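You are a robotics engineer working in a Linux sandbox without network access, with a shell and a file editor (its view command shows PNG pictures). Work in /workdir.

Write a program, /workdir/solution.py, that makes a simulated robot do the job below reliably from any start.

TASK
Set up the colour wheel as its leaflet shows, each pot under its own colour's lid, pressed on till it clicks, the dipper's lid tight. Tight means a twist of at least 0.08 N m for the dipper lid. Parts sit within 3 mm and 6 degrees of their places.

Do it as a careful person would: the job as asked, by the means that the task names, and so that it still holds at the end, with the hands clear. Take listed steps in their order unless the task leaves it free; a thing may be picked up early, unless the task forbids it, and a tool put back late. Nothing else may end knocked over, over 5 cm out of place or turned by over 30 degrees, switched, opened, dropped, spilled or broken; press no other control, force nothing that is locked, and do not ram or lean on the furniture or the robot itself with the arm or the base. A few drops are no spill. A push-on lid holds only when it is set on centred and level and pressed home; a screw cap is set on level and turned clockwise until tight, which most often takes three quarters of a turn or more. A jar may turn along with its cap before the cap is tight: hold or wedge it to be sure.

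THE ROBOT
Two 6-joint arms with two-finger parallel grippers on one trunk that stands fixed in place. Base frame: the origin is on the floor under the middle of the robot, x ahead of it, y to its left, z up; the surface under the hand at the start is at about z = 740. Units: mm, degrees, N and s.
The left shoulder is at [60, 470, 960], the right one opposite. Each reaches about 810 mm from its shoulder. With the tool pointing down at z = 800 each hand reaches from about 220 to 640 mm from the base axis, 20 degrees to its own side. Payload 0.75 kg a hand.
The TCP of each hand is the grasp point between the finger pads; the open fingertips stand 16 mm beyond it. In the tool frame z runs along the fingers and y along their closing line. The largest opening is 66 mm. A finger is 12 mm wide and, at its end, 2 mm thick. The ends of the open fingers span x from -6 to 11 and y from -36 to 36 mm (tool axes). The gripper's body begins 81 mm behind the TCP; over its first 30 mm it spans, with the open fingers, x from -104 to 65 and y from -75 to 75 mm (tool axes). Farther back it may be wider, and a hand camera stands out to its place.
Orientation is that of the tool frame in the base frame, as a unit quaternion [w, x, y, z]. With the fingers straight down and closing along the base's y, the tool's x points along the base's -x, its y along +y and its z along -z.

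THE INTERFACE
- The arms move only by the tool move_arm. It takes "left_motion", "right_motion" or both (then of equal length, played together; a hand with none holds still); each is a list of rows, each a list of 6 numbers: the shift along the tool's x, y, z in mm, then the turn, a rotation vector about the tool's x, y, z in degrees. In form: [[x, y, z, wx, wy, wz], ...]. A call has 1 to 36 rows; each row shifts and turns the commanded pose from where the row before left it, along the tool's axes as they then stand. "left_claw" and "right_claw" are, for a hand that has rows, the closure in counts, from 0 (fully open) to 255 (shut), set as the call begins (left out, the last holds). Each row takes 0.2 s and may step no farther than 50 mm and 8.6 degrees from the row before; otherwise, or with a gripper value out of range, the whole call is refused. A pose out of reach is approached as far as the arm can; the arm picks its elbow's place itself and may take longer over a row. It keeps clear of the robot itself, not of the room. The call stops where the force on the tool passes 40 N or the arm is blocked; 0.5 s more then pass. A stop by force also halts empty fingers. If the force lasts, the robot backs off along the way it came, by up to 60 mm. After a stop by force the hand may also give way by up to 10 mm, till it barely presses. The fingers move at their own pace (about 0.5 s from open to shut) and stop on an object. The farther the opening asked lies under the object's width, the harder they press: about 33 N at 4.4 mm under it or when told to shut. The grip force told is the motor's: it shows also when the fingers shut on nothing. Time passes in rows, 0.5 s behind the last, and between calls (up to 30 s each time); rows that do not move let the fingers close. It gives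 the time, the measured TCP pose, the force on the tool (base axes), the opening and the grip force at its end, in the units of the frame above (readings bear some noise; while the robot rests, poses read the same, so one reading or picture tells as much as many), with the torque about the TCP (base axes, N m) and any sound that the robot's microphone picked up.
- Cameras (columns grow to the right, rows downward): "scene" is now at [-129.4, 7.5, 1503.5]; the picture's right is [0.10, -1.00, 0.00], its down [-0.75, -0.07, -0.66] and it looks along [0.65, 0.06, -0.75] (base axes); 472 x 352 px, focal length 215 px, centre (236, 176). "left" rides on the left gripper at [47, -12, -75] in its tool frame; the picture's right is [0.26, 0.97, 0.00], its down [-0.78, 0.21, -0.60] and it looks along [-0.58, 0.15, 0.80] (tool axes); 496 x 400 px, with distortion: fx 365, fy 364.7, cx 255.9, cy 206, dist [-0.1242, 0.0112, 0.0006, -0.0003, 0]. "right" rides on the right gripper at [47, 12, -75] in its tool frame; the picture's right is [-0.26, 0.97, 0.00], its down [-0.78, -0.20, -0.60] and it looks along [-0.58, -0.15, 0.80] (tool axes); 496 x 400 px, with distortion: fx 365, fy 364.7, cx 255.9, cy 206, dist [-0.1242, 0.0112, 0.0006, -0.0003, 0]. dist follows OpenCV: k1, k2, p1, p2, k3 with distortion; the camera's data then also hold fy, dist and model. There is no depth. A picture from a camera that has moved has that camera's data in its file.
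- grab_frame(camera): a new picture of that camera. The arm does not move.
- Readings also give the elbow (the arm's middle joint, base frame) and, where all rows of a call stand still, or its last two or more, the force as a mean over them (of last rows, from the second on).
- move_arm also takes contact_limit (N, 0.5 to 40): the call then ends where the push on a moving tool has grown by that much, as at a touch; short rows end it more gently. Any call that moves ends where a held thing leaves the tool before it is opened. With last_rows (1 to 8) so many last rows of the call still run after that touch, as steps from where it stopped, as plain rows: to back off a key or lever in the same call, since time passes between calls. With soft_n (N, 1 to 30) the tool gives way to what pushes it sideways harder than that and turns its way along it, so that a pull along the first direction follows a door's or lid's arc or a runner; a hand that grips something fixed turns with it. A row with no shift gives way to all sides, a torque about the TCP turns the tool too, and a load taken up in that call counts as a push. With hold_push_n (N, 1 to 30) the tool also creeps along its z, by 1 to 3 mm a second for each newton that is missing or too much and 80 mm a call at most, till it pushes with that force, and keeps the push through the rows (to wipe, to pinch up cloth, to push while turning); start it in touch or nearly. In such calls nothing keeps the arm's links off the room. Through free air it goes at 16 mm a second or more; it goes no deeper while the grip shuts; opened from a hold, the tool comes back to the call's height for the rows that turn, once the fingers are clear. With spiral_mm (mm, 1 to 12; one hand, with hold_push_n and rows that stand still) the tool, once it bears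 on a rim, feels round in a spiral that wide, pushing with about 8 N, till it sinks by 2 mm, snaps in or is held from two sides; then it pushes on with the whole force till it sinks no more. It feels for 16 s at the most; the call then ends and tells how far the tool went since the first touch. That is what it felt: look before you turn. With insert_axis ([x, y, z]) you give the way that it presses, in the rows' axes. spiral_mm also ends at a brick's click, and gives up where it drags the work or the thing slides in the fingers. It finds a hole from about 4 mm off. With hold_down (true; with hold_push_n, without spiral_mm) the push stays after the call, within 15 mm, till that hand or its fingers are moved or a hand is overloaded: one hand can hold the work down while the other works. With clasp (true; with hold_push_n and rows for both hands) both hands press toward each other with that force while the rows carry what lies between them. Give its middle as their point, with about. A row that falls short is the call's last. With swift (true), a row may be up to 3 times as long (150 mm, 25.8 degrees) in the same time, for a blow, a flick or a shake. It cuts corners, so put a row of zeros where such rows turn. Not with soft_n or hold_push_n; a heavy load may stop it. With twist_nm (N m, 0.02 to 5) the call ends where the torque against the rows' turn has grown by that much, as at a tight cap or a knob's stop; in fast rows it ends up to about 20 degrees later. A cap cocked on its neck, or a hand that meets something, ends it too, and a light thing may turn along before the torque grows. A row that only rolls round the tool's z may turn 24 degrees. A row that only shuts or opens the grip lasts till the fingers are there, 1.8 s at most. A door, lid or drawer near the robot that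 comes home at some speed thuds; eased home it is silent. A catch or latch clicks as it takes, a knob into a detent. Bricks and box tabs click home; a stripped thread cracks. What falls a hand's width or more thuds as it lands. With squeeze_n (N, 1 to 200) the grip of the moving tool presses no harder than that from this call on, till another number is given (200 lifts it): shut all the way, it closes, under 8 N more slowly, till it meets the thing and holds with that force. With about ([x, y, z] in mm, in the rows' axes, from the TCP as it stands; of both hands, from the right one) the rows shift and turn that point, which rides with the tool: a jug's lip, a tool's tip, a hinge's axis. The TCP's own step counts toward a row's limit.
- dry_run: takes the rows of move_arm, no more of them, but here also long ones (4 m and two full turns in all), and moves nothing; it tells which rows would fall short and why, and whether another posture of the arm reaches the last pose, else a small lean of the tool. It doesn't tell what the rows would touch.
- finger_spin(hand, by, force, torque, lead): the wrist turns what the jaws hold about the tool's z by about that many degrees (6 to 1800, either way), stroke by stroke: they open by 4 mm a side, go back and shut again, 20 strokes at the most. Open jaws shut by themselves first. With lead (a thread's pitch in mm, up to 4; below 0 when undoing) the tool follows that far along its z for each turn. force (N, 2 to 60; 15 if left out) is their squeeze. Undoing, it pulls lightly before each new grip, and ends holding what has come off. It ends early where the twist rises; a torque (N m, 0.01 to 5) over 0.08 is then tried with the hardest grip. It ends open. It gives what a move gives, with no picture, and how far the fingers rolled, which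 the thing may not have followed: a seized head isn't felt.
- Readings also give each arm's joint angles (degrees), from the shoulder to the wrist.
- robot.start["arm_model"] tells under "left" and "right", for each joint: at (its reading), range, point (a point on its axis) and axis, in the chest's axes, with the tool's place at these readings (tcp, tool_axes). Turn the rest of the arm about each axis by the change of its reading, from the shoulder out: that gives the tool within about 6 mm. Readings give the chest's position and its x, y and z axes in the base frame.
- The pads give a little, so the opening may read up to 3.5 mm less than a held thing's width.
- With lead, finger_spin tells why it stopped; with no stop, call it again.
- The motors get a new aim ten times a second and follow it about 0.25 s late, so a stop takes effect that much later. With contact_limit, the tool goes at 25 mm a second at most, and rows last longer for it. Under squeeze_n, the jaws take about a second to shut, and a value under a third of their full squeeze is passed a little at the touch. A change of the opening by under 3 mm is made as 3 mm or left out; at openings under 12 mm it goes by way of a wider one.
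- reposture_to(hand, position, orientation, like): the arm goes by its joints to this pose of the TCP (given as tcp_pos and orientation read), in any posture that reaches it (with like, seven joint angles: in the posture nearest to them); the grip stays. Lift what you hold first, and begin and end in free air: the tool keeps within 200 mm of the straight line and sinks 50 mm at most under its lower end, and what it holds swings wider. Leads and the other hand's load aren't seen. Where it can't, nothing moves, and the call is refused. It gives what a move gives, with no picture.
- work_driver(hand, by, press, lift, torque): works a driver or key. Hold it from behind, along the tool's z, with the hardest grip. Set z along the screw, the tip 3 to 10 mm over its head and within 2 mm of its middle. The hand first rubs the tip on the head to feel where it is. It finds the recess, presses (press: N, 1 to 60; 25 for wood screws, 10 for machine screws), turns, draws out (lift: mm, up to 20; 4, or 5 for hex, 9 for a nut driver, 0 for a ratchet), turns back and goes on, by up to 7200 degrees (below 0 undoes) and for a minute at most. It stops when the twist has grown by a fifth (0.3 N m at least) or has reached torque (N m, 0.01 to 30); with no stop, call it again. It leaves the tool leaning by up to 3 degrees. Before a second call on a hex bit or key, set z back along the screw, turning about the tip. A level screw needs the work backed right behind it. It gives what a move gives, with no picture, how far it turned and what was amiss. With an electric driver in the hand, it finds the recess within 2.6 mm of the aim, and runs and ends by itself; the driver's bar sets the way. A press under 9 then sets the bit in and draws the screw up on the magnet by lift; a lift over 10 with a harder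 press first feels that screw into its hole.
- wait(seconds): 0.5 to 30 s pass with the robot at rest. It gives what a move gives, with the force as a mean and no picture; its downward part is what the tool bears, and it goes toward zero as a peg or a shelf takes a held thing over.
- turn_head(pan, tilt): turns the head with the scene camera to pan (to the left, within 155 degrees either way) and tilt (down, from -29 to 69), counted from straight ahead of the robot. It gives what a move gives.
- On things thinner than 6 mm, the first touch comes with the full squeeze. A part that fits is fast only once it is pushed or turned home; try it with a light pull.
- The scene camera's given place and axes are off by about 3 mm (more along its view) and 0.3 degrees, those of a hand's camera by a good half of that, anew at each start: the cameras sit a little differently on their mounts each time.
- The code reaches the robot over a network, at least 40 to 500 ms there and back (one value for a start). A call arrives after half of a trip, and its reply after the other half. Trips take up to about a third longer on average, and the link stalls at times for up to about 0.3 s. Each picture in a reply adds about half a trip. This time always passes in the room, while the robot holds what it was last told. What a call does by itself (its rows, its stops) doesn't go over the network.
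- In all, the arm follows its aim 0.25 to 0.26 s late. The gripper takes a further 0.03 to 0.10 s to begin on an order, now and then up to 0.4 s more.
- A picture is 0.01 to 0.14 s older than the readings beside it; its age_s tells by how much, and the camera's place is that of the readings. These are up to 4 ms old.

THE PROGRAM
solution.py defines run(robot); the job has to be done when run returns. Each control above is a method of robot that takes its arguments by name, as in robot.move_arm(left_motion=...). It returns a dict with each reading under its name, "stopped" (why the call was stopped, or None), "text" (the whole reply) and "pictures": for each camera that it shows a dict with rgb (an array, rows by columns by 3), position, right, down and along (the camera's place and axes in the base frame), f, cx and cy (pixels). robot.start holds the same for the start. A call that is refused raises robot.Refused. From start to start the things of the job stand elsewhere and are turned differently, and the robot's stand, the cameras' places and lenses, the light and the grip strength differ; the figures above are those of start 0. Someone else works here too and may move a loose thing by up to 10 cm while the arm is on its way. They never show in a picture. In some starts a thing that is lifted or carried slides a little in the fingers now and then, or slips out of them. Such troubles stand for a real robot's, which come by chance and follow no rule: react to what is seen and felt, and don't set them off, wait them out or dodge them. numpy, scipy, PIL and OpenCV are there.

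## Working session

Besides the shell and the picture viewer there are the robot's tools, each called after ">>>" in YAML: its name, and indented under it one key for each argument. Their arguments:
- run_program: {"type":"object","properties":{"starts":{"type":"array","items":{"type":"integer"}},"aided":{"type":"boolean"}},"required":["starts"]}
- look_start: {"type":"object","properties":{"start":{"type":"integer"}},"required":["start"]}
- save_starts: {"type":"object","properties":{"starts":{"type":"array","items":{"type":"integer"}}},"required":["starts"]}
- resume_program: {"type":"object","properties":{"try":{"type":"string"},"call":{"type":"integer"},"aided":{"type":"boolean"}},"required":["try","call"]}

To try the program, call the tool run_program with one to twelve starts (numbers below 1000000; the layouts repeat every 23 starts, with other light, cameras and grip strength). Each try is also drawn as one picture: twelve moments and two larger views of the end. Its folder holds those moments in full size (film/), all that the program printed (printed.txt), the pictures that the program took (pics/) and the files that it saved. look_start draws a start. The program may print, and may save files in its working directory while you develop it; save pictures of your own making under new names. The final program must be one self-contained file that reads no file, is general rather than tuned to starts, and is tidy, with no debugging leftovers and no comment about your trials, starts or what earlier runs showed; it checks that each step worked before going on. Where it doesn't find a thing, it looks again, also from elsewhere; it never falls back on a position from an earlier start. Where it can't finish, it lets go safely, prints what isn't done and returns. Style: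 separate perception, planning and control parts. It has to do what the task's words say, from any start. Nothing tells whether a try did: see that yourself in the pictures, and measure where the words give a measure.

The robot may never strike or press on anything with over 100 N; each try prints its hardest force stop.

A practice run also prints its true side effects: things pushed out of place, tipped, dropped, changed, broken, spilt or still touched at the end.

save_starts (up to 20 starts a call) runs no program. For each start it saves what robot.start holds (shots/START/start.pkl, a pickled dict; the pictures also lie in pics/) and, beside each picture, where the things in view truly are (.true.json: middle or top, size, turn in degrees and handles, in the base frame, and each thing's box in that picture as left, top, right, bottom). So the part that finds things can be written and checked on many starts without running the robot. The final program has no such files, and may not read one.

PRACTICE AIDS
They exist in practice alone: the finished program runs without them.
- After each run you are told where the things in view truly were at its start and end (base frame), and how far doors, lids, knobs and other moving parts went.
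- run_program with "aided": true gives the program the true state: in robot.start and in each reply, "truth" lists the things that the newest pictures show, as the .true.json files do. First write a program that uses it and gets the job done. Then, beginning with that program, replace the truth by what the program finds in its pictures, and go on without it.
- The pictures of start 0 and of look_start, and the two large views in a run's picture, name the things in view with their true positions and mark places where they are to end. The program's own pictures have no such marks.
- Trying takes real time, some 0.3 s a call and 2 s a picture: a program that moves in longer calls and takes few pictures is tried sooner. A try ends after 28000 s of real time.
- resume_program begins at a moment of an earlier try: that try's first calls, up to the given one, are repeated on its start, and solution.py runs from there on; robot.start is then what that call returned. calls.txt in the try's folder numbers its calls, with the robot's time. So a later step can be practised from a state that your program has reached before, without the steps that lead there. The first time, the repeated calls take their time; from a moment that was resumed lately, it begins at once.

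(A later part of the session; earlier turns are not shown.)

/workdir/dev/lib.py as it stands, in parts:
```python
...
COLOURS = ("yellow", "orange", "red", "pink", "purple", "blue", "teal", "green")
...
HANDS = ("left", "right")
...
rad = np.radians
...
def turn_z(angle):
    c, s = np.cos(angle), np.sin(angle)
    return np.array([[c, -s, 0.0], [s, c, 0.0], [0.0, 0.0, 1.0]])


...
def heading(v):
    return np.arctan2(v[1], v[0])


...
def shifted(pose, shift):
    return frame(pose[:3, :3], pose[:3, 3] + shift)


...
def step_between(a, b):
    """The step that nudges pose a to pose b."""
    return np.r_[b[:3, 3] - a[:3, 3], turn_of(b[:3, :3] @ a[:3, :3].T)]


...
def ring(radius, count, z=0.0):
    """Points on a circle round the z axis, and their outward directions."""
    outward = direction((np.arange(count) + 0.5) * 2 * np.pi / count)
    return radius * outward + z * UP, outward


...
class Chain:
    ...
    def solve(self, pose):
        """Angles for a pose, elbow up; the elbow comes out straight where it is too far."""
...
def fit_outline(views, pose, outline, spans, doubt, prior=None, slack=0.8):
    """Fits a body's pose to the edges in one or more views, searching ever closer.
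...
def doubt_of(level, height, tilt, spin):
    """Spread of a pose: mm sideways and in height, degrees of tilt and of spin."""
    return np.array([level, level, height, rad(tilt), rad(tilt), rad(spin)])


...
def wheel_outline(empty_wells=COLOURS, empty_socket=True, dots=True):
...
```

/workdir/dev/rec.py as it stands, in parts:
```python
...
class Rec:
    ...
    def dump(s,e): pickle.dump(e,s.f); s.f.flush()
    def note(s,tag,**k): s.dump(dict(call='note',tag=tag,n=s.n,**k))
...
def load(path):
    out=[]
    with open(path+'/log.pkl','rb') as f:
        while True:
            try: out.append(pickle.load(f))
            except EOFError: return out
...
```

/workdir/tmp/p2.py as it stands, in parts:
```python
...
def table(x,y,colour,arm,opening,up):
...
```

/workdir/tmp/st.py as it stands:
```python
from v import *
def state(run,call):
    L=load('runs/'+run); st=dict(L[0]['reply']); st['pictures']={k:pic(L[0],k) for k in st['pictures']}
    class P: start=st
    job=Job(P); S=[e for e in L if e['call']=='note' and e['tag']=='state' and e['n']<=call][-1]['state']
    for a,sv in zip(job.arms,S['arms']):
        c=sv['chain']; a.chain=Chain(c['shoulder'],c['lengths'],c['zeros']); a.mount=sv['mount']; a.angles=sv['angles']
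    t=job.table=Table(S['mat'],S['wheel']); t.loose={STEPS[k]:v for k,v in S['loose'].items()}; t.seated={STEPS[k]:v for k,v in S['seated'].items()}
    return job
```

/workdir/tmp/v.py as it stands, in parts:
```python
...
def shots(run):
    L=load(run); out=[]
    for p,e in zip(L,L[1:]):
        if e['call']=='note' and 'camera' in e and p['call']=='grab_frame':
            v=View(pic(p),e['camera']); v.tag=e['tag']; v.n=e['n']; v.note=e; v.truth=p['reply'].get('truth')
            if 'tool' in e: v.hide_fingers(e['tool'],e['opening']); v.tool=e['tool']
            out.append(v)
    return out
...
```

View /workdir/tmp/a.png

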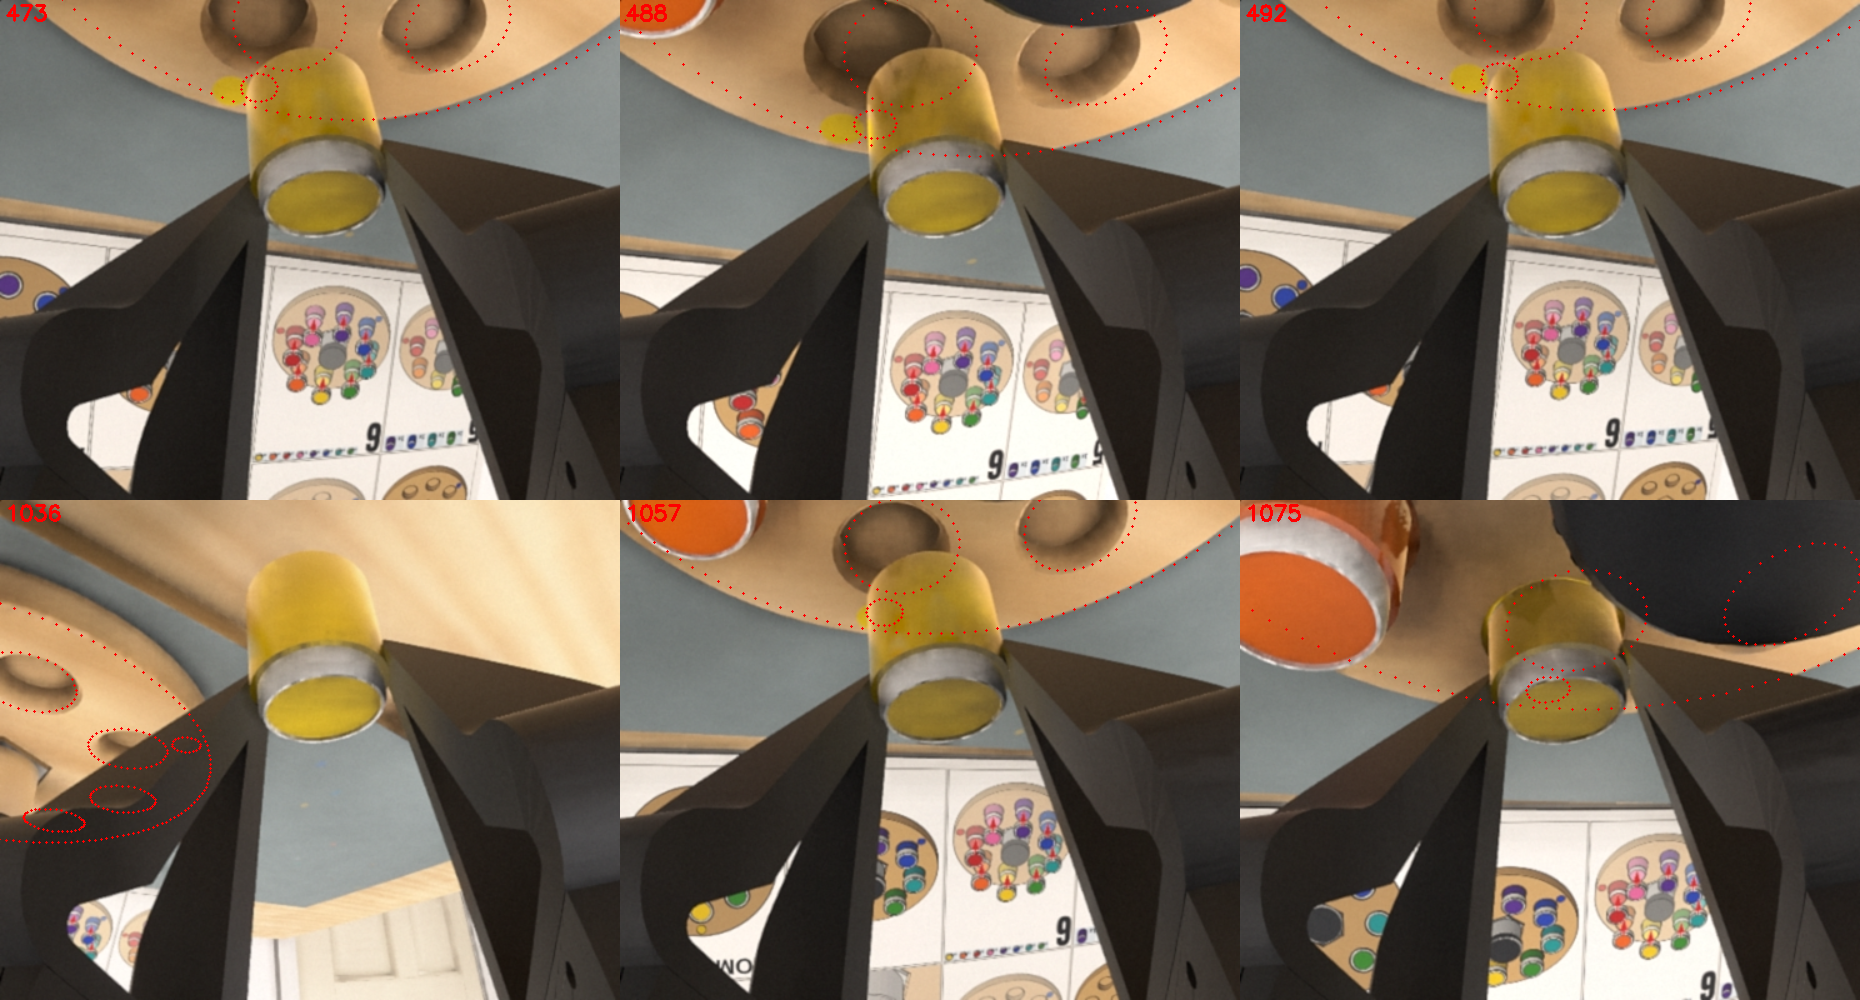

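```bash
cd /workdir && cat > tmp/c3.py <<'E'
from st import *
run=sys.argv[1]; lo,hi=int(sys.argv[2]),int(sys.argv[3])
job=state(run,hi); W=job.table.wheel
S=shots('runs/'+run)
L={e['n']:e for e in load('runs/'+run) if e['call'] not in('note','start')}
for v in S:
    h=v.note['hand']; R=job.arms[h=='right']
    if lo<v.n<hi and v.tag in('view_load','inspect') and np.linalg.norm(v.tool[:2,3]-W[:2,3])<100:
        a=R.chain.solve(v.tool)
        best=None
        for off in [np.zeros(3),*ring(5,6)[0],*ring(9,8)[0]]:
            g=shifted(W,off); f=fit_outline([v],g,wheel_outline(COLOURS,False),(8,6,3,2),doubt_of(6,1,.3,1))
            if best is None or f.matched>best.matched: best=f
        B=turn_z(heading(v.tool[:3,3]-R.chain.shoulder))
        s='%s %d/%d'%(step_between(W,best.pose)[:3]@B,best.matched,best.in_view)
        r=L[v.n-1]['reply']
        print(v.n,h[0],v.tag[:4],np.degrees(a).round(0),s,r[h+'_force'],r[h+'_moment'],r[h+'_joint angles'],r[h+'_elbow'])
E
python3 tmp/c3.py 037_start126 400 1560
```

```text
402 r insp [ 42.  53.  58. -10.  55.   8.] [-0.74  0.67  0.13] 140/190 [5.6, 6.0, -1.6] [0.04, -0.04, -0.03] [41.8, 41.7, 0.0, 69.4, -9.9, 55.1, 7.7] [241.9, -307.0, 1145.1]
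416 r view [ 38.  65.  39.   0.  58. -20.] [-0.57 -0.08  0.01] 53/146 [-0.6, 0.2, 0.4] [-0.01, 0.1, -0.06] [37.5, 53.4, 0.0, 49.8, 0.1, 58.4, -20.0] [279.0, -302.1, 1091.1]
431 r insp [ 36.  62.  42.   5.  60. -35.] [-1.23  0.35  0.36] 110/155 [8.2, 7.0, -1.4] [0.05, -0.02, -0.05] [35.6, 50.9, 0.0, 53.5, 5.4, 59.7, -34.8] [280.0, -312.9, 1103.0]
467 r view [ 43.  75.  17. -11.  64.   8.] [-1.13 -8.28  0.26] 71/109 [6.5, 5.8, 0.1] [-0.08, 0.08, 0.02] [43.1, 64.3, 0.0, 28.3, -11.2, 63.6, 7.6] [276.0, -267.9, 1036.9]
473 r view [42. 76. 18. -7. 63. -4.] [-0.77 -8.25  0.06] 71/123 [-0.7, 0.4, -2.1] [0.05, -0.04, -0.03] [41.9, 64.4, 0.0, 29.1, -6.5, 63.0, -4.3] [281.1, -271.9, 1036.2]
488 r view [42. 79. 17. -6. 60. -5.] [-1.4  -8.34  0.47] 61/135 [1.1, 1.6, 0.2] [-0.04, 0.07, -0.03] [41.7, 67.6, 0.0, 27.8, -6.1, 59.9, -4.9] [283.9, -270.0, 1020.0]
492 r view [42. 77. 15. -7. 64. -4.] [-1.81 -8.9   0.3 ] 73/115 [9.4, 8.9, -2.1] [-0.04, 0.07, 0.01] [41.8, 65.3, 0.0, 26.7, -6.6, 64.4, -4.3] [282.1, -272.0, 1031.1]
498 r view [42. 76. 18. -7. 63. -4.] [-0.93 -7.16  0.49] 79/148 [6.9, 5.7, -0.6] [-0.02, 0.06, 0.03] [42.0, 65.1, 0.0, 29.0, -6.8, 63.3, -4.5] [281.0, -271.2, 1031.9]
518 r view [42. 78. 19. -7. 58. -4.] [-0.53 -6.3   0.15] 50/138 [-2.3, -3.6, 8.0] [0.14, 0.01, 0.02] [41.6, 66.8, 0.0, 30.6, -6.8, 58.0, -4.3] [284.3, -271.2, 1023.0]
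541 r view [ 43.  76.  18. -11.  63.   8.] [-0.72 -7.14  0.11] 68/127 [9.9, 9.9, -1.8] [-0.07, 0.01, 0.0] [43.0, 64.6, 0.0, 29.4, -11.1, 62.6, 8.4] [277.2, -267.9, 1034.9]
547 r view [ 43.  77.  17. -11.  64.   8.] [-0.96 -8.47  0.28] 69/137 [8.4, 9.0, -2.0] [-0.02, 0.06, -0.03] [43.0, 65.3, 0.0, 28.2, -11.2, 63.8, 8.3] [278.0, -267.0, 1030.8]
567 r view [ 43.  79.  18. -12.  58.   9.] [-0.94 -7.73  0.06] 57/134 [3.6, 3.5, 9.8] [0.09, 0.08, 0.05] [43.2, 67.8, 0.0, 29.1, -11.9, 58.5, 9.1] [278.9, -263.8, 1017.9]
571 r view [ 43.  75.  20. -11.  62.   8.] [-0.13 -7.06  0.12] 73/143 [-0.8, 0.6, -2.6] [0.03, -0.03, -0.07] [43.0, 63.9, 0.0, 30.7, -11.3, 62.5, 8.3] [275.9, -268.0, 1038.1]
577 r view [ 43.  76.  17. -12.  64.   9.] [-1.09 -8.66  0.42] 74/131 [8.9, 8.6, -2.0] [-0.06, 0.03, -0.07] [43.3, 65.2, 0.0, 27.8, -11.6, 64.1, 8.6] [276.1, -266.1, 1032.0]
593 r view [ 43.  78.  20. -12.  58.   9.] [-0.05 -6.08 -0.28] 55/135 [8.2, 5.7, -0.2] [-0.01, 0.11, 0.05] [43.1, 66.9, 0.0, 31.1, -12.0, 57.6, 9.3] [278.1, -265.0, 1023.0]
616 r view [ 43.  75.  20. -12.  61.   9.] [-0.33 -5.28 -0.01] 67/117 [8.0, 8.5, -0.1] [-0.05, 0.07, 0.04] [43.1, 63.4, 0.0, 31.6, -11.6, 61.0, 8.9] [275.0, -268.1, 1041.0]
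622 r view [ 43.  76.  17. -12.  63.   9.] [-0.56 -8.07  0.4 ] 70/132 [9.3, 9.0, -1.3] [-0.03, 0.03, 0.03] [43.5, 65.1, 0.0, 28.5, -12.1, 63.1, 9.1] [275.9, -266.1, 1032.0]
640 r view [ 43.  79.  17. -12.  59.   9.] [-1.   -8.38  0.16] 62/134 [7.4, 7.4, 4.0] [-0.04, 0.19, 0.04] [43.2, 68.3, 0.0, 28.1, -12.3, 58.9, 9.4] [279.0, -264.2, 1016.0]
644 r view [ 44.  76.  17. -12.  64.   9.] [-0.94 -8.51  0.23] 73/121 [0.4, 0.9, 1.0] [-0.08, 0.07, 0.03] [43.6, 65.0, 0.0, 28.0, -12.4, 63.7, 8.9] [274.9, -265.0, 1033.0]
650 r view [42. 76. 16. -7. 64. -4.] [-1.61 -8.71  0.59] 75/122 [9.4, 9.5, -2.3] [-0.05, 0.03, -0.03] [42.1, 65.1, 0.0, 27.4, -6.6, 63.8, -4.2] [281.2, -271.1, 1032.0]
665 r view [ 43.  79.  18. -13.  58.  10.] [-0.79 -7.53  0.15] 57/137 [9.1, 8.0, 1.0] [-0.05, 0.07, 0.02] [43.4, 67.6, 0.0, 29.4, -12.8, 58.5, 9.6] [278.0, -264.0, 1019.1]
688 r view [ 43.  77.  17. -11.  62.   8.] [-1.08 -8.14  0.17] 64/119 [7.5, 6.7, -2.1] [-0.01, 0.05, 0.02] [42.9, 65.3, 0.0, 28.5, -11.1, 62.5, 8.2] [278.0, -268.0, 1031.0]
711 r view [ 43.  75.  19. -11.  62.   9.] [ 0.09 -6.31 -0.17] 69/119 [4.5, 5.2, -0.9] [-0.07, 0.02, -0.05] [43.2, 63.7, 0.0, 30.6, -11.2, 62.0, 8.6] [275.0, -268.0, 1039.8]
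717 r view [41. 79. 11. -5. 67. -5.] [ -2.2  -10.65  -0.28] 35/120 [8.6, 7.4, -0.9] [-0.05, 0.07, 0.07] [41.4, 67.7, 0.0, 22.5, -5.4, 66.8, -5.0] [284.9, -272.1, 1018.2]
737 r view [41. 80. 17. -5. 59. -5.] [-0.98 -8.03  0.1 ] 56/138 [9.1, 6.7, 0.6] [0.01, 0.08, -0.05] [41.4, 68.3, 0.0, 28.1, -5.5, 59.1, -5.1] [285.0, -271.0, 1015.9]
741 r view [ 43.  75.  19. -12.  62.   9.] [-0.21 -6.96  0.1 ] 70/116 [1.7, 2.6, 1.9] [-0.03, 0.06, 0.04] [43.2, 64.1, 0.0, 29.9, -11.9, 62.1, 8.7] [276.1, -267.0, 1037.9]
747 r view [42. 76. 17. -6. 64. -5.] [-0.8  -8.27  0.34] 78/130 [7.9, 6.4, -1.9] [0.0, -0.01, -0.02] [41.5, 65.0, 0.0, 28.1, -5.6, 63.7, -4.8] [282.0, -272.9, 1033.1]
767 r view [ 43.  79.  18. -12.  59.   9.] [-0.55 -7.28  0.23] 51/135 [4.7, 4.2, 1.1] [-0.08, 0.02, 0.01] [42.9, 67.7, 0.0, 29.2, -11.6, 59.2, 8.9] [280.0, -266.0, 1019.0]
790 r view [ 43.  76.  18. -11.  63.   8.] [ 0.06 -7.05 -0.19] 72/129 [8.5, 8.3, -1.9] [-0.03, 0.05, 0.03] [43.2, 64.5, 0.0, 29.5, -11.3, 62.6, 8.3] [275.9, -267.0, 1036.1]
796 r view [ 43.  77.  16. -12.  64.   8.] [-1.01 -8.76  0.36] 68/126 [7.3, 7.8, -2.7] [-0.05, 0.01, 0.01] [43.0, 65.7, 0.0, 27.4, -11.5, 63.7, 8.3] [278.1, -267.0, 1029.0]
813 r view [ 43.  78.  20. -12.  57.   9.] [-0.88 -4.77  0.51] 43/134 [5.9, 5.8, 8.4] [0.02, 0.23, 0.02] [43.1, 66.9, 0.0, 31.2, -11.8, 56.8, 9.2] [279.1, -265.9, 1023.2]
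817 r view [ 43.  76.  19. -12.  63.   8.] [-0.19 -7.55  0.28] 68/132 [-1.7, -0.5, -3.8] [0.06, -0.1, -0.07] [42.9, 64.4, 0.0, 29.9, -11.6, 62.6, 8.3] [277.1, -268.1, 1035.8]
823 r view [ 43.  76.  17. -12.  63.   8.] [-0.62 -7.93  0.08] 68/119 [8.1, 7.4, -1.7] [-0.09, 0.05, 0.04] [43.2, 64.7, 0.0, 28.7, -11.9, 63.2, 8.3] [275.9, -266.9, 1034.1]
838 r view [ 43.  80.  17. -12.  59.   9.] [-0.66 -8.54  0.3 ] 54/134 [7.4, 6.3, 3.1] [-0.09, 0.16, 0.06] [43.1, 68.3, 0.0, 28.1, -12.1, 59.2, 8.7] [279.0, -264.1, 1015.9]
863 r view [ 43.  77.  16. -12.  63.   9.] [  0.46 -10.27  -0.41] 64/127 [9.8, 9.5, -2.3] [-0.05, 0.05, -0.01] [43.3, 66.0, 0.0, 26.8, -11.7, 63.6, 9.0] [277.0, -265.0, 1027.9]
885 r view [ 43.  77.  17. -11.  63.   8.] [-0.53 -8.2   0.19] 66/119 [7.8, 7.8, -2.2] [-0.05, 0.06, 0.03] [43.0, 65.5, 0.0, 28.1, -11.3, 62.6, 8.2] [278.0, -267.1, 1029.8]
891 r view [41. 77. 15. -5. 65. -5.] [-1.64 -9.68  0.72] 70/118 [7.9, 6.6, -2.3] [-0.01, 0.07, -0.02] [41.4, 65.8, 0.0, 25.9, -5.4, 64.8, -4.9] [283.0, -273.1, 1029.1]
910 r view [42. 80. 17. -6. 59. -5.] [-0.97 -7.68  0.17] 53/139 [8.0, 7.3, 1.3] [-0.03, 0.13, 0.06] [41.5, 68.3, 0.0, 28.1, -5.5, 59.0, -4.8] [285.0, -271.0, 1015.9]
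914 r view [42. 76. 15. -6. 65. -5.] [ -1.06 -10.48   0.39] 47/97 [-2.5, -2.6, 0.5] [-0.03, 0.1, -0.06] [41.5, 64.6, 0.0, 25.9, -5.8, 65.1, -4.6] [282.1, -272.7, 1034.9]
937 r view [ 43.  76.  18. -11.  63.   9.] [-0.61 -7.28  0.19] 69/133 [10.4, 9.7, -1.5] [-0.06, 0.1, 0.0] [43.1, 64.9, 0.0, 29.0, -11.3, 62.7, 8.6] [276.9, -266.9, 1032.9]
943 r view [ 43.  78.  14. -12.  65.   9.] [ -1.16 -10.61   0.4 ] 62/132 [9.7, 8.2, -1.2] [-0.06, 0.07, 0.02] [43.0, 66.9, 0.0, 25.4, -11.6, 64.7, 8.7] [279.0, -266.0, 1022.9]
957 r view [ 43.  80.  15. -12.  61.   9.] [-1.94 -9.28  0.82] 48/133 [8.0, 6.6, 0.0] [-0.03, 0.08, 0.03] [43.0, 69.0, 0.0, 26.5, -11.6, 60.7, 8.9] [280.0, -264.1, 1012.2]
961 r view [42. 77. 14. -6. 65. -4.] [ -1.4  -10.43   0.6 ] 61/117 [1.3, 2.0, 1.3] [-0.02, 0.08, -0.05] [41.8, 65.8, 0.0, 25.5, -6.1, 65.1, -4.3] [282.2, -271.1, 1029.1]
967 r view [42. 78. 14. -6. 66. -4.] [ -1.49 -10.46   0.61] 80/131 [9.1, 8.2, -1.3] [-0.05, 0.08, 0.05] [41.7, 66.5, 0.0, 25.1, -6.4, 65.7, -4.1] [282.9, -271.1, 1024.9]
987 r view [42. 79. 18. -7. 59. -4.] [ 1.43 -7.06 -0.61] 52/139 [3.6, 3.0, 7.0] [-0.03, 0.22, 0.07] [41.7, 67.7, 0.0, 29.3, -6.5, 58.8, -4.2] [284.2, -270.1, 1019.0]
1011 r view [ 43.  75.  19. -12.  62.   9.] [ 0.51 -6.6   0.2 ] 69/112 [1.0, 1.8, 0.5] [-0.01, 0.07, -0.07] [43.2, 63.5, 0.0, 30.4, -11.6, 61.8, 9.1] [274.9, -268.0, 1041.1]
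1017 r view [42. 77. 15. -6. 65. -4.] [ -0.09 -10.64   0.14] 68/128 [9.3, 7.8, -2.3] [-0.04, 0.07, -0.02] [41.7, 66.2, 0.0, 25.7, -5.8, 64.7, -4.3] [283.0, -270.9, 1026.1]
1032 r view [ 43.  79.  18. -12.  58.  10.] [-0.41 -7.93  0.34] 57/134 [-5.3, -6.1, 6.6] [-0.1, 0.15, -0.02] [42.9, 67.6, 0.0, 29.4, -12.2, 58.3, 9.7] [280.1, -265.9, 1019.0]
1057 r view [ 44.  74.  22. -12.  60.   9.] [ 0.86 -3.54 -0.45] 76/144 [8.6, 9.3, -2.0] [-0.03, 0.06, 0.04] [43.5, 63.1, 0.0, 33.4, -11.9, 59.7, 8.8] [274.2, -266.9, 1043.1]
1075 r view [ 43.  78.  21. -12.  57.   8.] [ 1.71 -5.02  0.15] 20/138 [-8.7, -8.9, 3.4] [-0.01, -0.01, -0.03] [42.5, 67.2, 0.0, 32.2, -12.1, 57.2, 8.4] [280.9, -266.9, 1020.9]
1079 r insp [ 43.  69.  34. -13.  55.  10.] [ 0.95  0.05 -0.38] 77/163 [9.1, 7.0, -1.6] [0.04, -0.02, 0.05] [43.2, 57.3, 0.0, 45.3, -12.7, 54.6, 9.5] [267.9, -275.0, 1072.0]
1095 l view [-43.  74.  21.  -1.  59.  12.] [-0.02  1.2   0.83] 54/168 [2.8, -2.9, -0.9] [0.02, 0.02, -0.03] [42.6, 63.0, 0.0, 32.5, 0.6, 59.3, -12.0] [277.0, 270.8, 1043.0]
1109 l insp [-42.  69.  32.  -1.  54.  13.] [-0.94  1.57  0.73] 60/151 [8.1, -8.6, -1.6] [0.06, 0.02, 0.07] [42.4, 58.2, 0.0, 43.2, 1.2, 54.3, -12.7] [272.1, 277.0, 1067.0]
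1142 l view [-45.  63.  43.   0.  53.  10.] [-0.64  1.89  0.32] 81/207 [2.2, -0.9, -3.1] [-0.08, 0.0, -0.03] [44.5, 52.2, 0.0, 53.8, -0.1, 53.3, -10.5] [254.9, 278.0, 1097.0]
1158 l view [-45.  66.  45.   1.  47.   9.] [-0.84  2.87  0.67] 59/181 [-1.3, 2.6, 2.1] [0.08, 0.03, -0.01] [44.7, 54.4, 0.0, 56.6, -0.8, 47.5, -9.4] [257.9, 274.0, 1086.0]
1162 l insp [-44.  58.  50.   1.  51.   9.] [-0.21  2.13  0.38] 129/249 [4.9, -5.5, -1.8] [-0.02, -0.02, 0.04] [44.3, 47.2, 0.0, 60.9, -0.7, 50.6, -9.5] [246.0, 287.9, 1119.7]
1175 l view [-50.  65.  38.   2.  63.   4.] [-1.1   1.9  -0.32] 121/263 [-1.0, 0.7, -2.6] [0.01, -0.08, -0.05] [49.6, 53.7, 0.0, 49.0, -2.4, 63.4, -3.6] [240.1, 258.9, 1089.1]
1182 l insp [-51.  60.  46.   6.  60. -10.] [-1.23  2.19  0.02] 156/319 [5.8, -6.9, -1.0] [-0.04, -0.02, 0.02] [50.7, 48.9, 0.0, 56.8, -6.0, 59.7, 9.5] [228.2, 265.0, 1112.0]
1213 r view [ 54.  54.  60. -21.  51.  35.] [ 1.78  0.16 -0.65] 150/325 [-0.7, -0.6, -3.0] [0.1, 0.02, -0.05] [53.6, 42.7, 0.0, 70.9, -20.8, 50.9, 35.4] [206.9, -271.0, 1140.2]
1227 r view [ 54.  58.  61. -22.  46.  38.] [1.29 0.57 0.04] 119/269 [0.0, -0.7, 1.5] [-0.11, 0.02, -0.01] [53.7, 46.6, 0.0, 72.3, -22.1, 45.9, 37.6] [213.0, -261.0, 1122.9]
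1231 r insp [ 54.  51.  64. -22.  50.  37.] [ 1.75  0.4  -0.25] 168/354 [3.3, 5.5, -1.2] [0.05, 0.03, 0.11] [54.4, 39.7, 0.0, 75.1, -21.5, 49.9, 36.8] [198.3, -277.1, 1153.0]
1268 l view [-44.  72.  24.   5.  58.  -1.] [0.07 1.28 0.84] 54/173 [7.7, -7.5, -2.0] [-0.06, -0.03, 0.04] [44.1, 61.2, 0.0, 35.1, -4.6, 58.5, 0.9] [270.0, 267.1, 1052.1]
1279 l view [-44.  75.  26.   5.  53.  -1.] [-0.32  1.81  0.84] 43/120 [-7.7, 6.7, 2.5] [-0.02, -0.04, 0.0] [44.0, 63.8, 0.0, 37.0, -4.5, 52.7, 1.1] [273.0, 264.9, 1038.9]
1283 l insp [-44.  66.  36.   5.  52.  -2.] [-0.64  1.31  0.84] 84/188 [7.6, -7.0, -2.2] [0.0, 0.02, -0.02] [44.1, 54.7, 0.0, 47.1, -4.6, 51.8, 1.5] [261.1, 275.9, 1085.0]
1311 r view [ 47.  72.  24.   1.  61. -19.] [ 1.87 -2.1  -0.16] 50/123 [1.7, 1.1, -2.4] [0.0, -0.03, 0.05] [47.4, 60.7, 0.0, 35.2, 1.4, 61.1, -19.5] [257.1, -256.0, 1054.9]
1320 r insp [ 47.  66.  35.   2.  55. -21.] [ 2.02 -0.3  -0.39] 48/153 [8.1, 8.5, -1.4] [0.06, -0.04, -0.04] [46.9, 54.7, 0.0, 45.9, 2.5, 55.4, -21.0] [250.9, -266.0, 1085.0]
1343 r view [52. 71. 22. -9. 73.  7.] [ 1.3  -2.85 -0.05] 50/169 [1.2, 0.1, -1.5] [-0.08, 0.0, 0.05] [52.1, 60.2, 0.0, 33.6, -9.2, 73.5, 7.2] [238.0, -241.0, 1056.9]
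1361 r view [52. 70. 33. -9. 63.  7.] [0.87 0.11 0.3 ] 58/139 [-1.9, -0.4, 1.0] [-0.06, 0.03, -0.08] [52.3, 59.1, 0.0, 43.9, -9.2, 63.1, 7.3] [236.2, -242.0, 1063.2]
1365 r insp [52. 64. 36. -9. 67.  8.] [ 1.86  0.11 -0.69] 100/219 [4.0, 5.3, -1.4] [0.04, -0.05, 0.01] [52.3, 53.1, 0.0, 46.8, -8.8, 67.1, 7.6] [228.9, -252.0, 1092.1]
1383 r view [50. 55. 54. -6. 58. -6.] [ 2.05  0.57 -0.6 ] 126/271 [-0.2, -1.4, -2.5] [0.01, -0.05, -0.02] [49.7, 43.3, 0.0, 65.4, -6.1, 58.3, -5.9] [220.9, -280.0, 1137.1]
1392 r insp [50. 51. 59. -6. 56. -6.] [ 1.99  0.54 -0.41] 143/307 [4.6, 6.1, -0.8] [0.06, -0.01, 0.02] [49.9, 40.1, 0.0, 70.0, -5.9, 56.3, -5.6] [214.0, -287.0, 1151.1]
1416 r view [ 45.  59.  45.  -5.  71. -11.] [ 1.27  0.12 -0.63] 133/277 [0.3, -1.4, -2.7] [0.1, -0.01, 0.02] [45.0, 48.1, 0.0, 56.3, -5.2, 71.1, -10.8] [246.0, -283.9, 1116.1]
1428 r insp [ 44.  55.  52.  -4.  69. -22.] [ 1.43  0.62 -0.41] 154/309 [1.3, -0.1, -2.0] [0.09, 0.01, 0.04] [44.2, 43.3, 0.0, 63.1, -3.6, 68.6, -22.2] [239.1, -296.2, 1136.7]
1452 r view [ 44.  49.  68. -21.  42.  28.] [1.05 0.1  0.02] 58/162 [-0.6, 0.1, -3.4] [0.04, -0.05, -0.05] [43.7, 37.4, 0.0, 79.5, -21.1, 41.6, 27.6] [226.0, -310.9, 1162.1]
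1468 r insp [ 44.  46.  71. -21.  41.  28.] [0.9  0.31 0.05] 95/197 [4.4, 4.4, -2.1] [0.06, -0.02, 0.0] [44.4, 35.2, 0.0, 82.2, -21.0, 40.6, 28.2] [217.9, -315.0, 1171.1]
1489 r view [39. 63. 40. -5. 59. -7.] [ 0.07 -0.15  0.22] 42/156 [-6.0, -4.6, -0.1] [0.01, -0.07, 0.06] [39.1, 51.5, 0.0, 51.5, -5.5, 58.6, -7.1] [270.8, -298.1, 1100.1]
1505 r insp [ 37.  60.  46.   0.  57. -21.] [-0.53  0.1   0.45] 76/149 [5.8, 5.1, -1.1] [0.07, -0.05, -0.06] [37.2, 48.4, 0.0, 57.3, 0.4, 57.1, -21.4] [270.0, -310.2, 1114.7]
1530 r view [ 43.  70.  28. -12.  58.  10.] [ 1.08 -0.48 -0.05] 46/132 [-0.5, 1.1, -2.2] [0.04, 0.05, -0.05] [43.2, 59.2, 0.0, 38.8, -12.1, 58.3, 9.7] [270.0, -273.1, 1062.0]
1542 r view [ 43.  75.  27. -12.  53.  10.] [ 1.56 -0.72 -0.22] 24/147 [-7.6, -6.8, 1.4] [0.0, -0.03, 0.01] [42.9, 63.3, 0.0, 38.4, -12.3, 53.1, 10.1] [276.0, -269.0, 1041.9]
1546 r insp [ 43.  65.  37. -13.  53.  11.] [ 1.1  -0.62 -0.67] 49/146 [8.2, 7.7, -1.4] [0.02, -0.03, 0.07] [43.2, 53.6, 0.0, 48.5, -12.7, 53.3, 10.9] [262.2, -281.0, 1090.0]
```

```bash
cd /workdir && cat > tmp/c4.py <<'E'
from st import *
import glob,pickle
out=[]
for d in sorted(glob.glob('runs/037_*')+glob.glob('runs/033_*')):
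    run=d[5:]
    try: job=state(run,10**6)
    except Exception as e: print(run,e); continue
    W=job.table.wheel
    for v in shots(d):
        h=v.note['hand']; R=job.arms[h=='right']
        if v.tag in('view_load','inspect') and np.linalg.norm(v.tool[:2,3]-W[:2,3])<100:
            a=R.chain.solve(v.tool)
            if a[2]>rad(36): continue
            best=None
            for off in [np.zeros(3),*ring(5,6)[0],*ring(9,8)[0]]:
                g=shifted(W,off); f=fit_outline([v],g,wheel_outline(COLOURS,False),(8,6,3,2),doubt_of(6,1,.3,1))
                if best is None or f.matched>best.matched: best=f
            B=turn_z(heading(v.tool[:3,3]-R.chain.shoulder))
            out.append((run,h,v.n,np.degrees(a),step_between(W,best.pose)[:3]@B,best.matched,best.in_view))
    for h in HANDS:
        rows=sorted([(o[3][2],o[4][0],o[4][1]) for o in out if o[0]==run and o[1]==h and o[5]>=40])
        if rows: print(run,h[0],np.degrees(job.arms[h=='right'].chain.zeros).round(1),' '.join('%.0f:%.1f'%(r[0],r[2]) for r in rows[::max(1,len(rows)//9)]),flush=True)
pickle.dump(out,open('tmp/c4.pkl','wb'))
E
timeout 570 python3 tmp/c4.py
```

```text
033_start27 l [ 0.3 -0.2  0.3 -0.3 -0.3  3. ] 21:0.8 26:1.0 26:1.4 26:1.4 27:0.7 28:1.1 29:1.1 33:1.2 34:0.7
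033_start27 r [-0.4 -0.1  0.1  1.2 -0.   7.5] 28:-0.0 30:-0.3 31:-0.0 31:0.0 32:0.5 33:0.1 33:-0.1
033_start31 l [ 0.2 -0.1 -0.4 -2.  -0.4 -2.5] 32:0.0 34:-0.1
033_start31 r [-0.2 -0.3 -0.1  0.3  0.9 -0.2] 25:-0.4 26:-0.3 30:-0.7 31:-0.1 33:-0.1 34:0.1
033_start32 l [ 0.4 -0.1  0.  -0.6  0.2  0.5] 21:2.8 22:0.9 25:2.9 27:1.1 34:1.2 34:2.6 35:0.8
033_start32 r [ 0.6 -0.1 -0.1 -1.7 -0.4 -0.4] 13:-0.4 19:-0.4 20:-0.1 23:-0.5 24:0.1 26:0.1 33:0.2 35:-0.9 35:0.5 35:0.1 36:-0.1
033_start35 r [-0.1 -0.1  0.  -0.6  0.9 -3.7] 29:1.0 30:0.7 35:0.6
033_start37 l [-0.6  0.2 -0.2  2.7  0.   0.7] 22:0.3 24:0.5 24:0.4 25:0.1 29:0.4 29:0.3 33:0.7 34:0.4 35:1.1
033_start37 r [ 1.6  0.4 -0.2 -5.  -1.5  2.6] 30:0.3 30:0.1 31:0.2
033_start38 l [-2.1 -0.  -0.   5.2 -3.7  1.2] 17:0.5 29:1.2 31:0.9 32:-0.2 32:0.6
033_start38 r [-1.5 -0.1 -0.3  3.  -0.2 -0.9] 14:0.8 18:0.5 22:0.4 26:0.2 30:0.6 31:1.4 35:0.2
033_start39 l [-1.2 -0.  -0.   2.1 -2.9 -0.4] 19:-0.1 23:0.6 24:0.2 27:0.4 31:0.1 33:-0.2 34:0.1 34:0.2 35:0.1
033_start40 l [-0.4 -0.1 -0.1  1.  -1.1 -0.3] 20:0.7 24:0.7 26:1.0 33:1.1 35:0.2 35:0.5
033_start40 r [-0.1  0.  -0.1 -0.3 -0.7 -1.2] 26:0.3 30:0.4 31:0.3 31:0.2 31:0.2 33:0.4 33:0.0
033_start42 l [ 1.2 -0.2 -0.2 -3.5 -1.4 -0.6] 22:1.5 23:1.3 24:1.5 25:2.0 26:0.7 26:2.0 27:1.6 27:0.9 28:0.6 31:1.4 32:1.6 33:1.5 34:1.3 35:0.3
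033_start42 r [ 0.2  0.   0.  -1.1 -2.  -0.9] 24:-0.1 30:0.3 32:-0.1 33:0.4 34:-0.1 36:-0.8
033_start43 r [ 0.7  0.  -0.2 -2.6  0.1 -2.6] 13:-0.2 23:0.5 29:0.1 31:-0.2 32:0.7 34:0.2 35:0.2
033_start44 l [ 0.7 -0.  -0.4 -2.  -0.3  0.5] 18:0.2 19:0.1 20:0.7 24:0.1 27:0.1 29:-0.2 31:0.2 33:0.0 33:-0.1 35:-0.3
033_start44 r [-1.4  0.1 -0.9  4.6 -0.4  0.6] 30:0.6 30:2.0 32:-0.1 34:2.1 35:-0.6 36:0.5
033_start57 l [ 1.4 -0.1 -0.5 -3.  -0.3 -2.3] 20:0.3 22:0.2 22:-0.6 31:-0.3 33:-1.0
033_start57 r [-1.7  0.1 -1.1  6.4 -1.4  3.3] 13:-12.3 15:-9.4 16:-10.7 18:-8.5
037_start115 l [-0.1 -0.3  0.1 -0.2  0.1  2.1] 24:-0.4 25:-0.5 25:-0.4 27:0.0 34:-0.4 34:0.1 36:0.1 36:-0.2
037_start115 r [ 0.  -0.1 -0.1  0.   0.4 -0.1] 28:0.5 30:0.5 31:0.1
037_start116 l [-0.2 -0.1 -0.2 -1.   0.6  3.4] 22:0.2 26:-0.8 26:-0.7 26:-0.8 32:-0.6 34:-1.0 35:-0.6 36:-0.7
037_start116 r [-0.3 -0.2  0.2  0.   1.2 -0.6] 24:-0.8 27:-0.6 29:-0.3 30:-0.6 34:-0.7 34:-0.6
037_start117 l [ 0.9 -0.1 -0.2 -1.8  2.  -1.5] 27:1.1 28:1.6 28:1.5 29:0.9 29:0.7 34:1.5 35:1.1
037_start117 r [ 1.   0.1 -0.  -2.7  0.3  1.9] 28:0.5 32:0.1 33:0.6
037_start118 l [ 0.6 -0.  -0.4 -2.1  0.2  1.8] 23:-0.3 26:0.5 26:-0.1 26:-0.7 30:-0.0 35:0.0
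037_start118 r [ 1.  -0.  -0.2 -2.5 -0.6 -1.4] 30:-0.0 30:0.8 31:0.3 31:0.2 33:-0.3 33:-0.1
037_start120 l [ 0.6  0.  -0.2 -1.9 -1.8 -2.3] 28:1.4 30:1.3 30:1.7 31:1.5 32:1.6 32:1.5 33:1.5 34:1.3
037_start120 r [ 0.4  0.1 -0.2 -2.1 -1.4 -4.4] 22:0.2 23:1.0 26:0.1 26:0.8 33:0.4 34:0.3 36:0.2 36:1.0
037_start121 r [ 0.1 -0.2  0.2 -0.1 -0.1 -4.7] 30:0.3 34:0.7
037_start122 l [ 0.1  0.1 -0.1 -0.5 -1.5 -1.8] 22:2.3 32:2.3 32:1.6 33:1.4 34:1.0
037_start122 r [-2.2  0.  -0.   4.6  1.   0.6] 26:0.2 28:0.6 28:0.3 29:0.0 30:0.7 30:0.1 32:0.2 34:0.2 35:0.3 35:0.5
037_start125 l [-0.1 -0.2  0.3 -0.9 -1.3 -4.8] 29:1.3
037_start125 r [-1.3 -0.1 -0.1  2.4  1.8 -0.3] 24:0.2 26:0.3 26:0.1 28:-0.2 31:-0.1 32:-0.1 32:-0.1 34:0.1 34:0.4 34:0.2 35:0.1
037_start126 l [ 1.4 -0.3 -0.4 -3.  -0.2 -2.4] 21:1.2 24:1.3 24:1.3 26:1.8 28:2.1 32:1.6 34:1.5 35:1.9 36:1.3
037_start126 r [-1.7  0.1 -1.1  6.3 -1.4  3.4] 14:-10.5 15:-10.5 16:-8.7 17:-8.2 17:-8.5 18:-7.2 18:-7.1 19:-7.5 20:-7.1 22:-2.8 35:-0.3
037_start128 l [ 0.1 -0.1 -0.2 -1.6 -3.   0.5] 34:-0.7 35:-0.6 36:-0.7
037_start128 r [-0.3 -0.1 -0.4  0.5 -1.4  1.3] 24:0.5 26:0.8 26:-2.1 27:0.4 27:0.1 27:0.2 28:0.3 29:0.6 29:0.2 30:-0.1 33:0.1 34:0.1 35:-0.1 36:0.1 36:-0.2
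037_start133 l [-0.9  0.2 -0.2  3.  -0.3  0.7] 26:-0.2 27:-0.3 28:-0.3 28:0.1 33:0.4 35:-0.1 36:0.3
037_start133 r [ 0.1  0.4 -0.9 -0.3  0.8  3.2] 31:0.6 32:0.5 32:0.5 32:0.6 32:0.3 33:0.4
037_start137 r [ 1.1  0.3 -0.6 -1.3 -1.5 -2.2] 18:1.0 27:0.9 35:0.8 35:0.6
```

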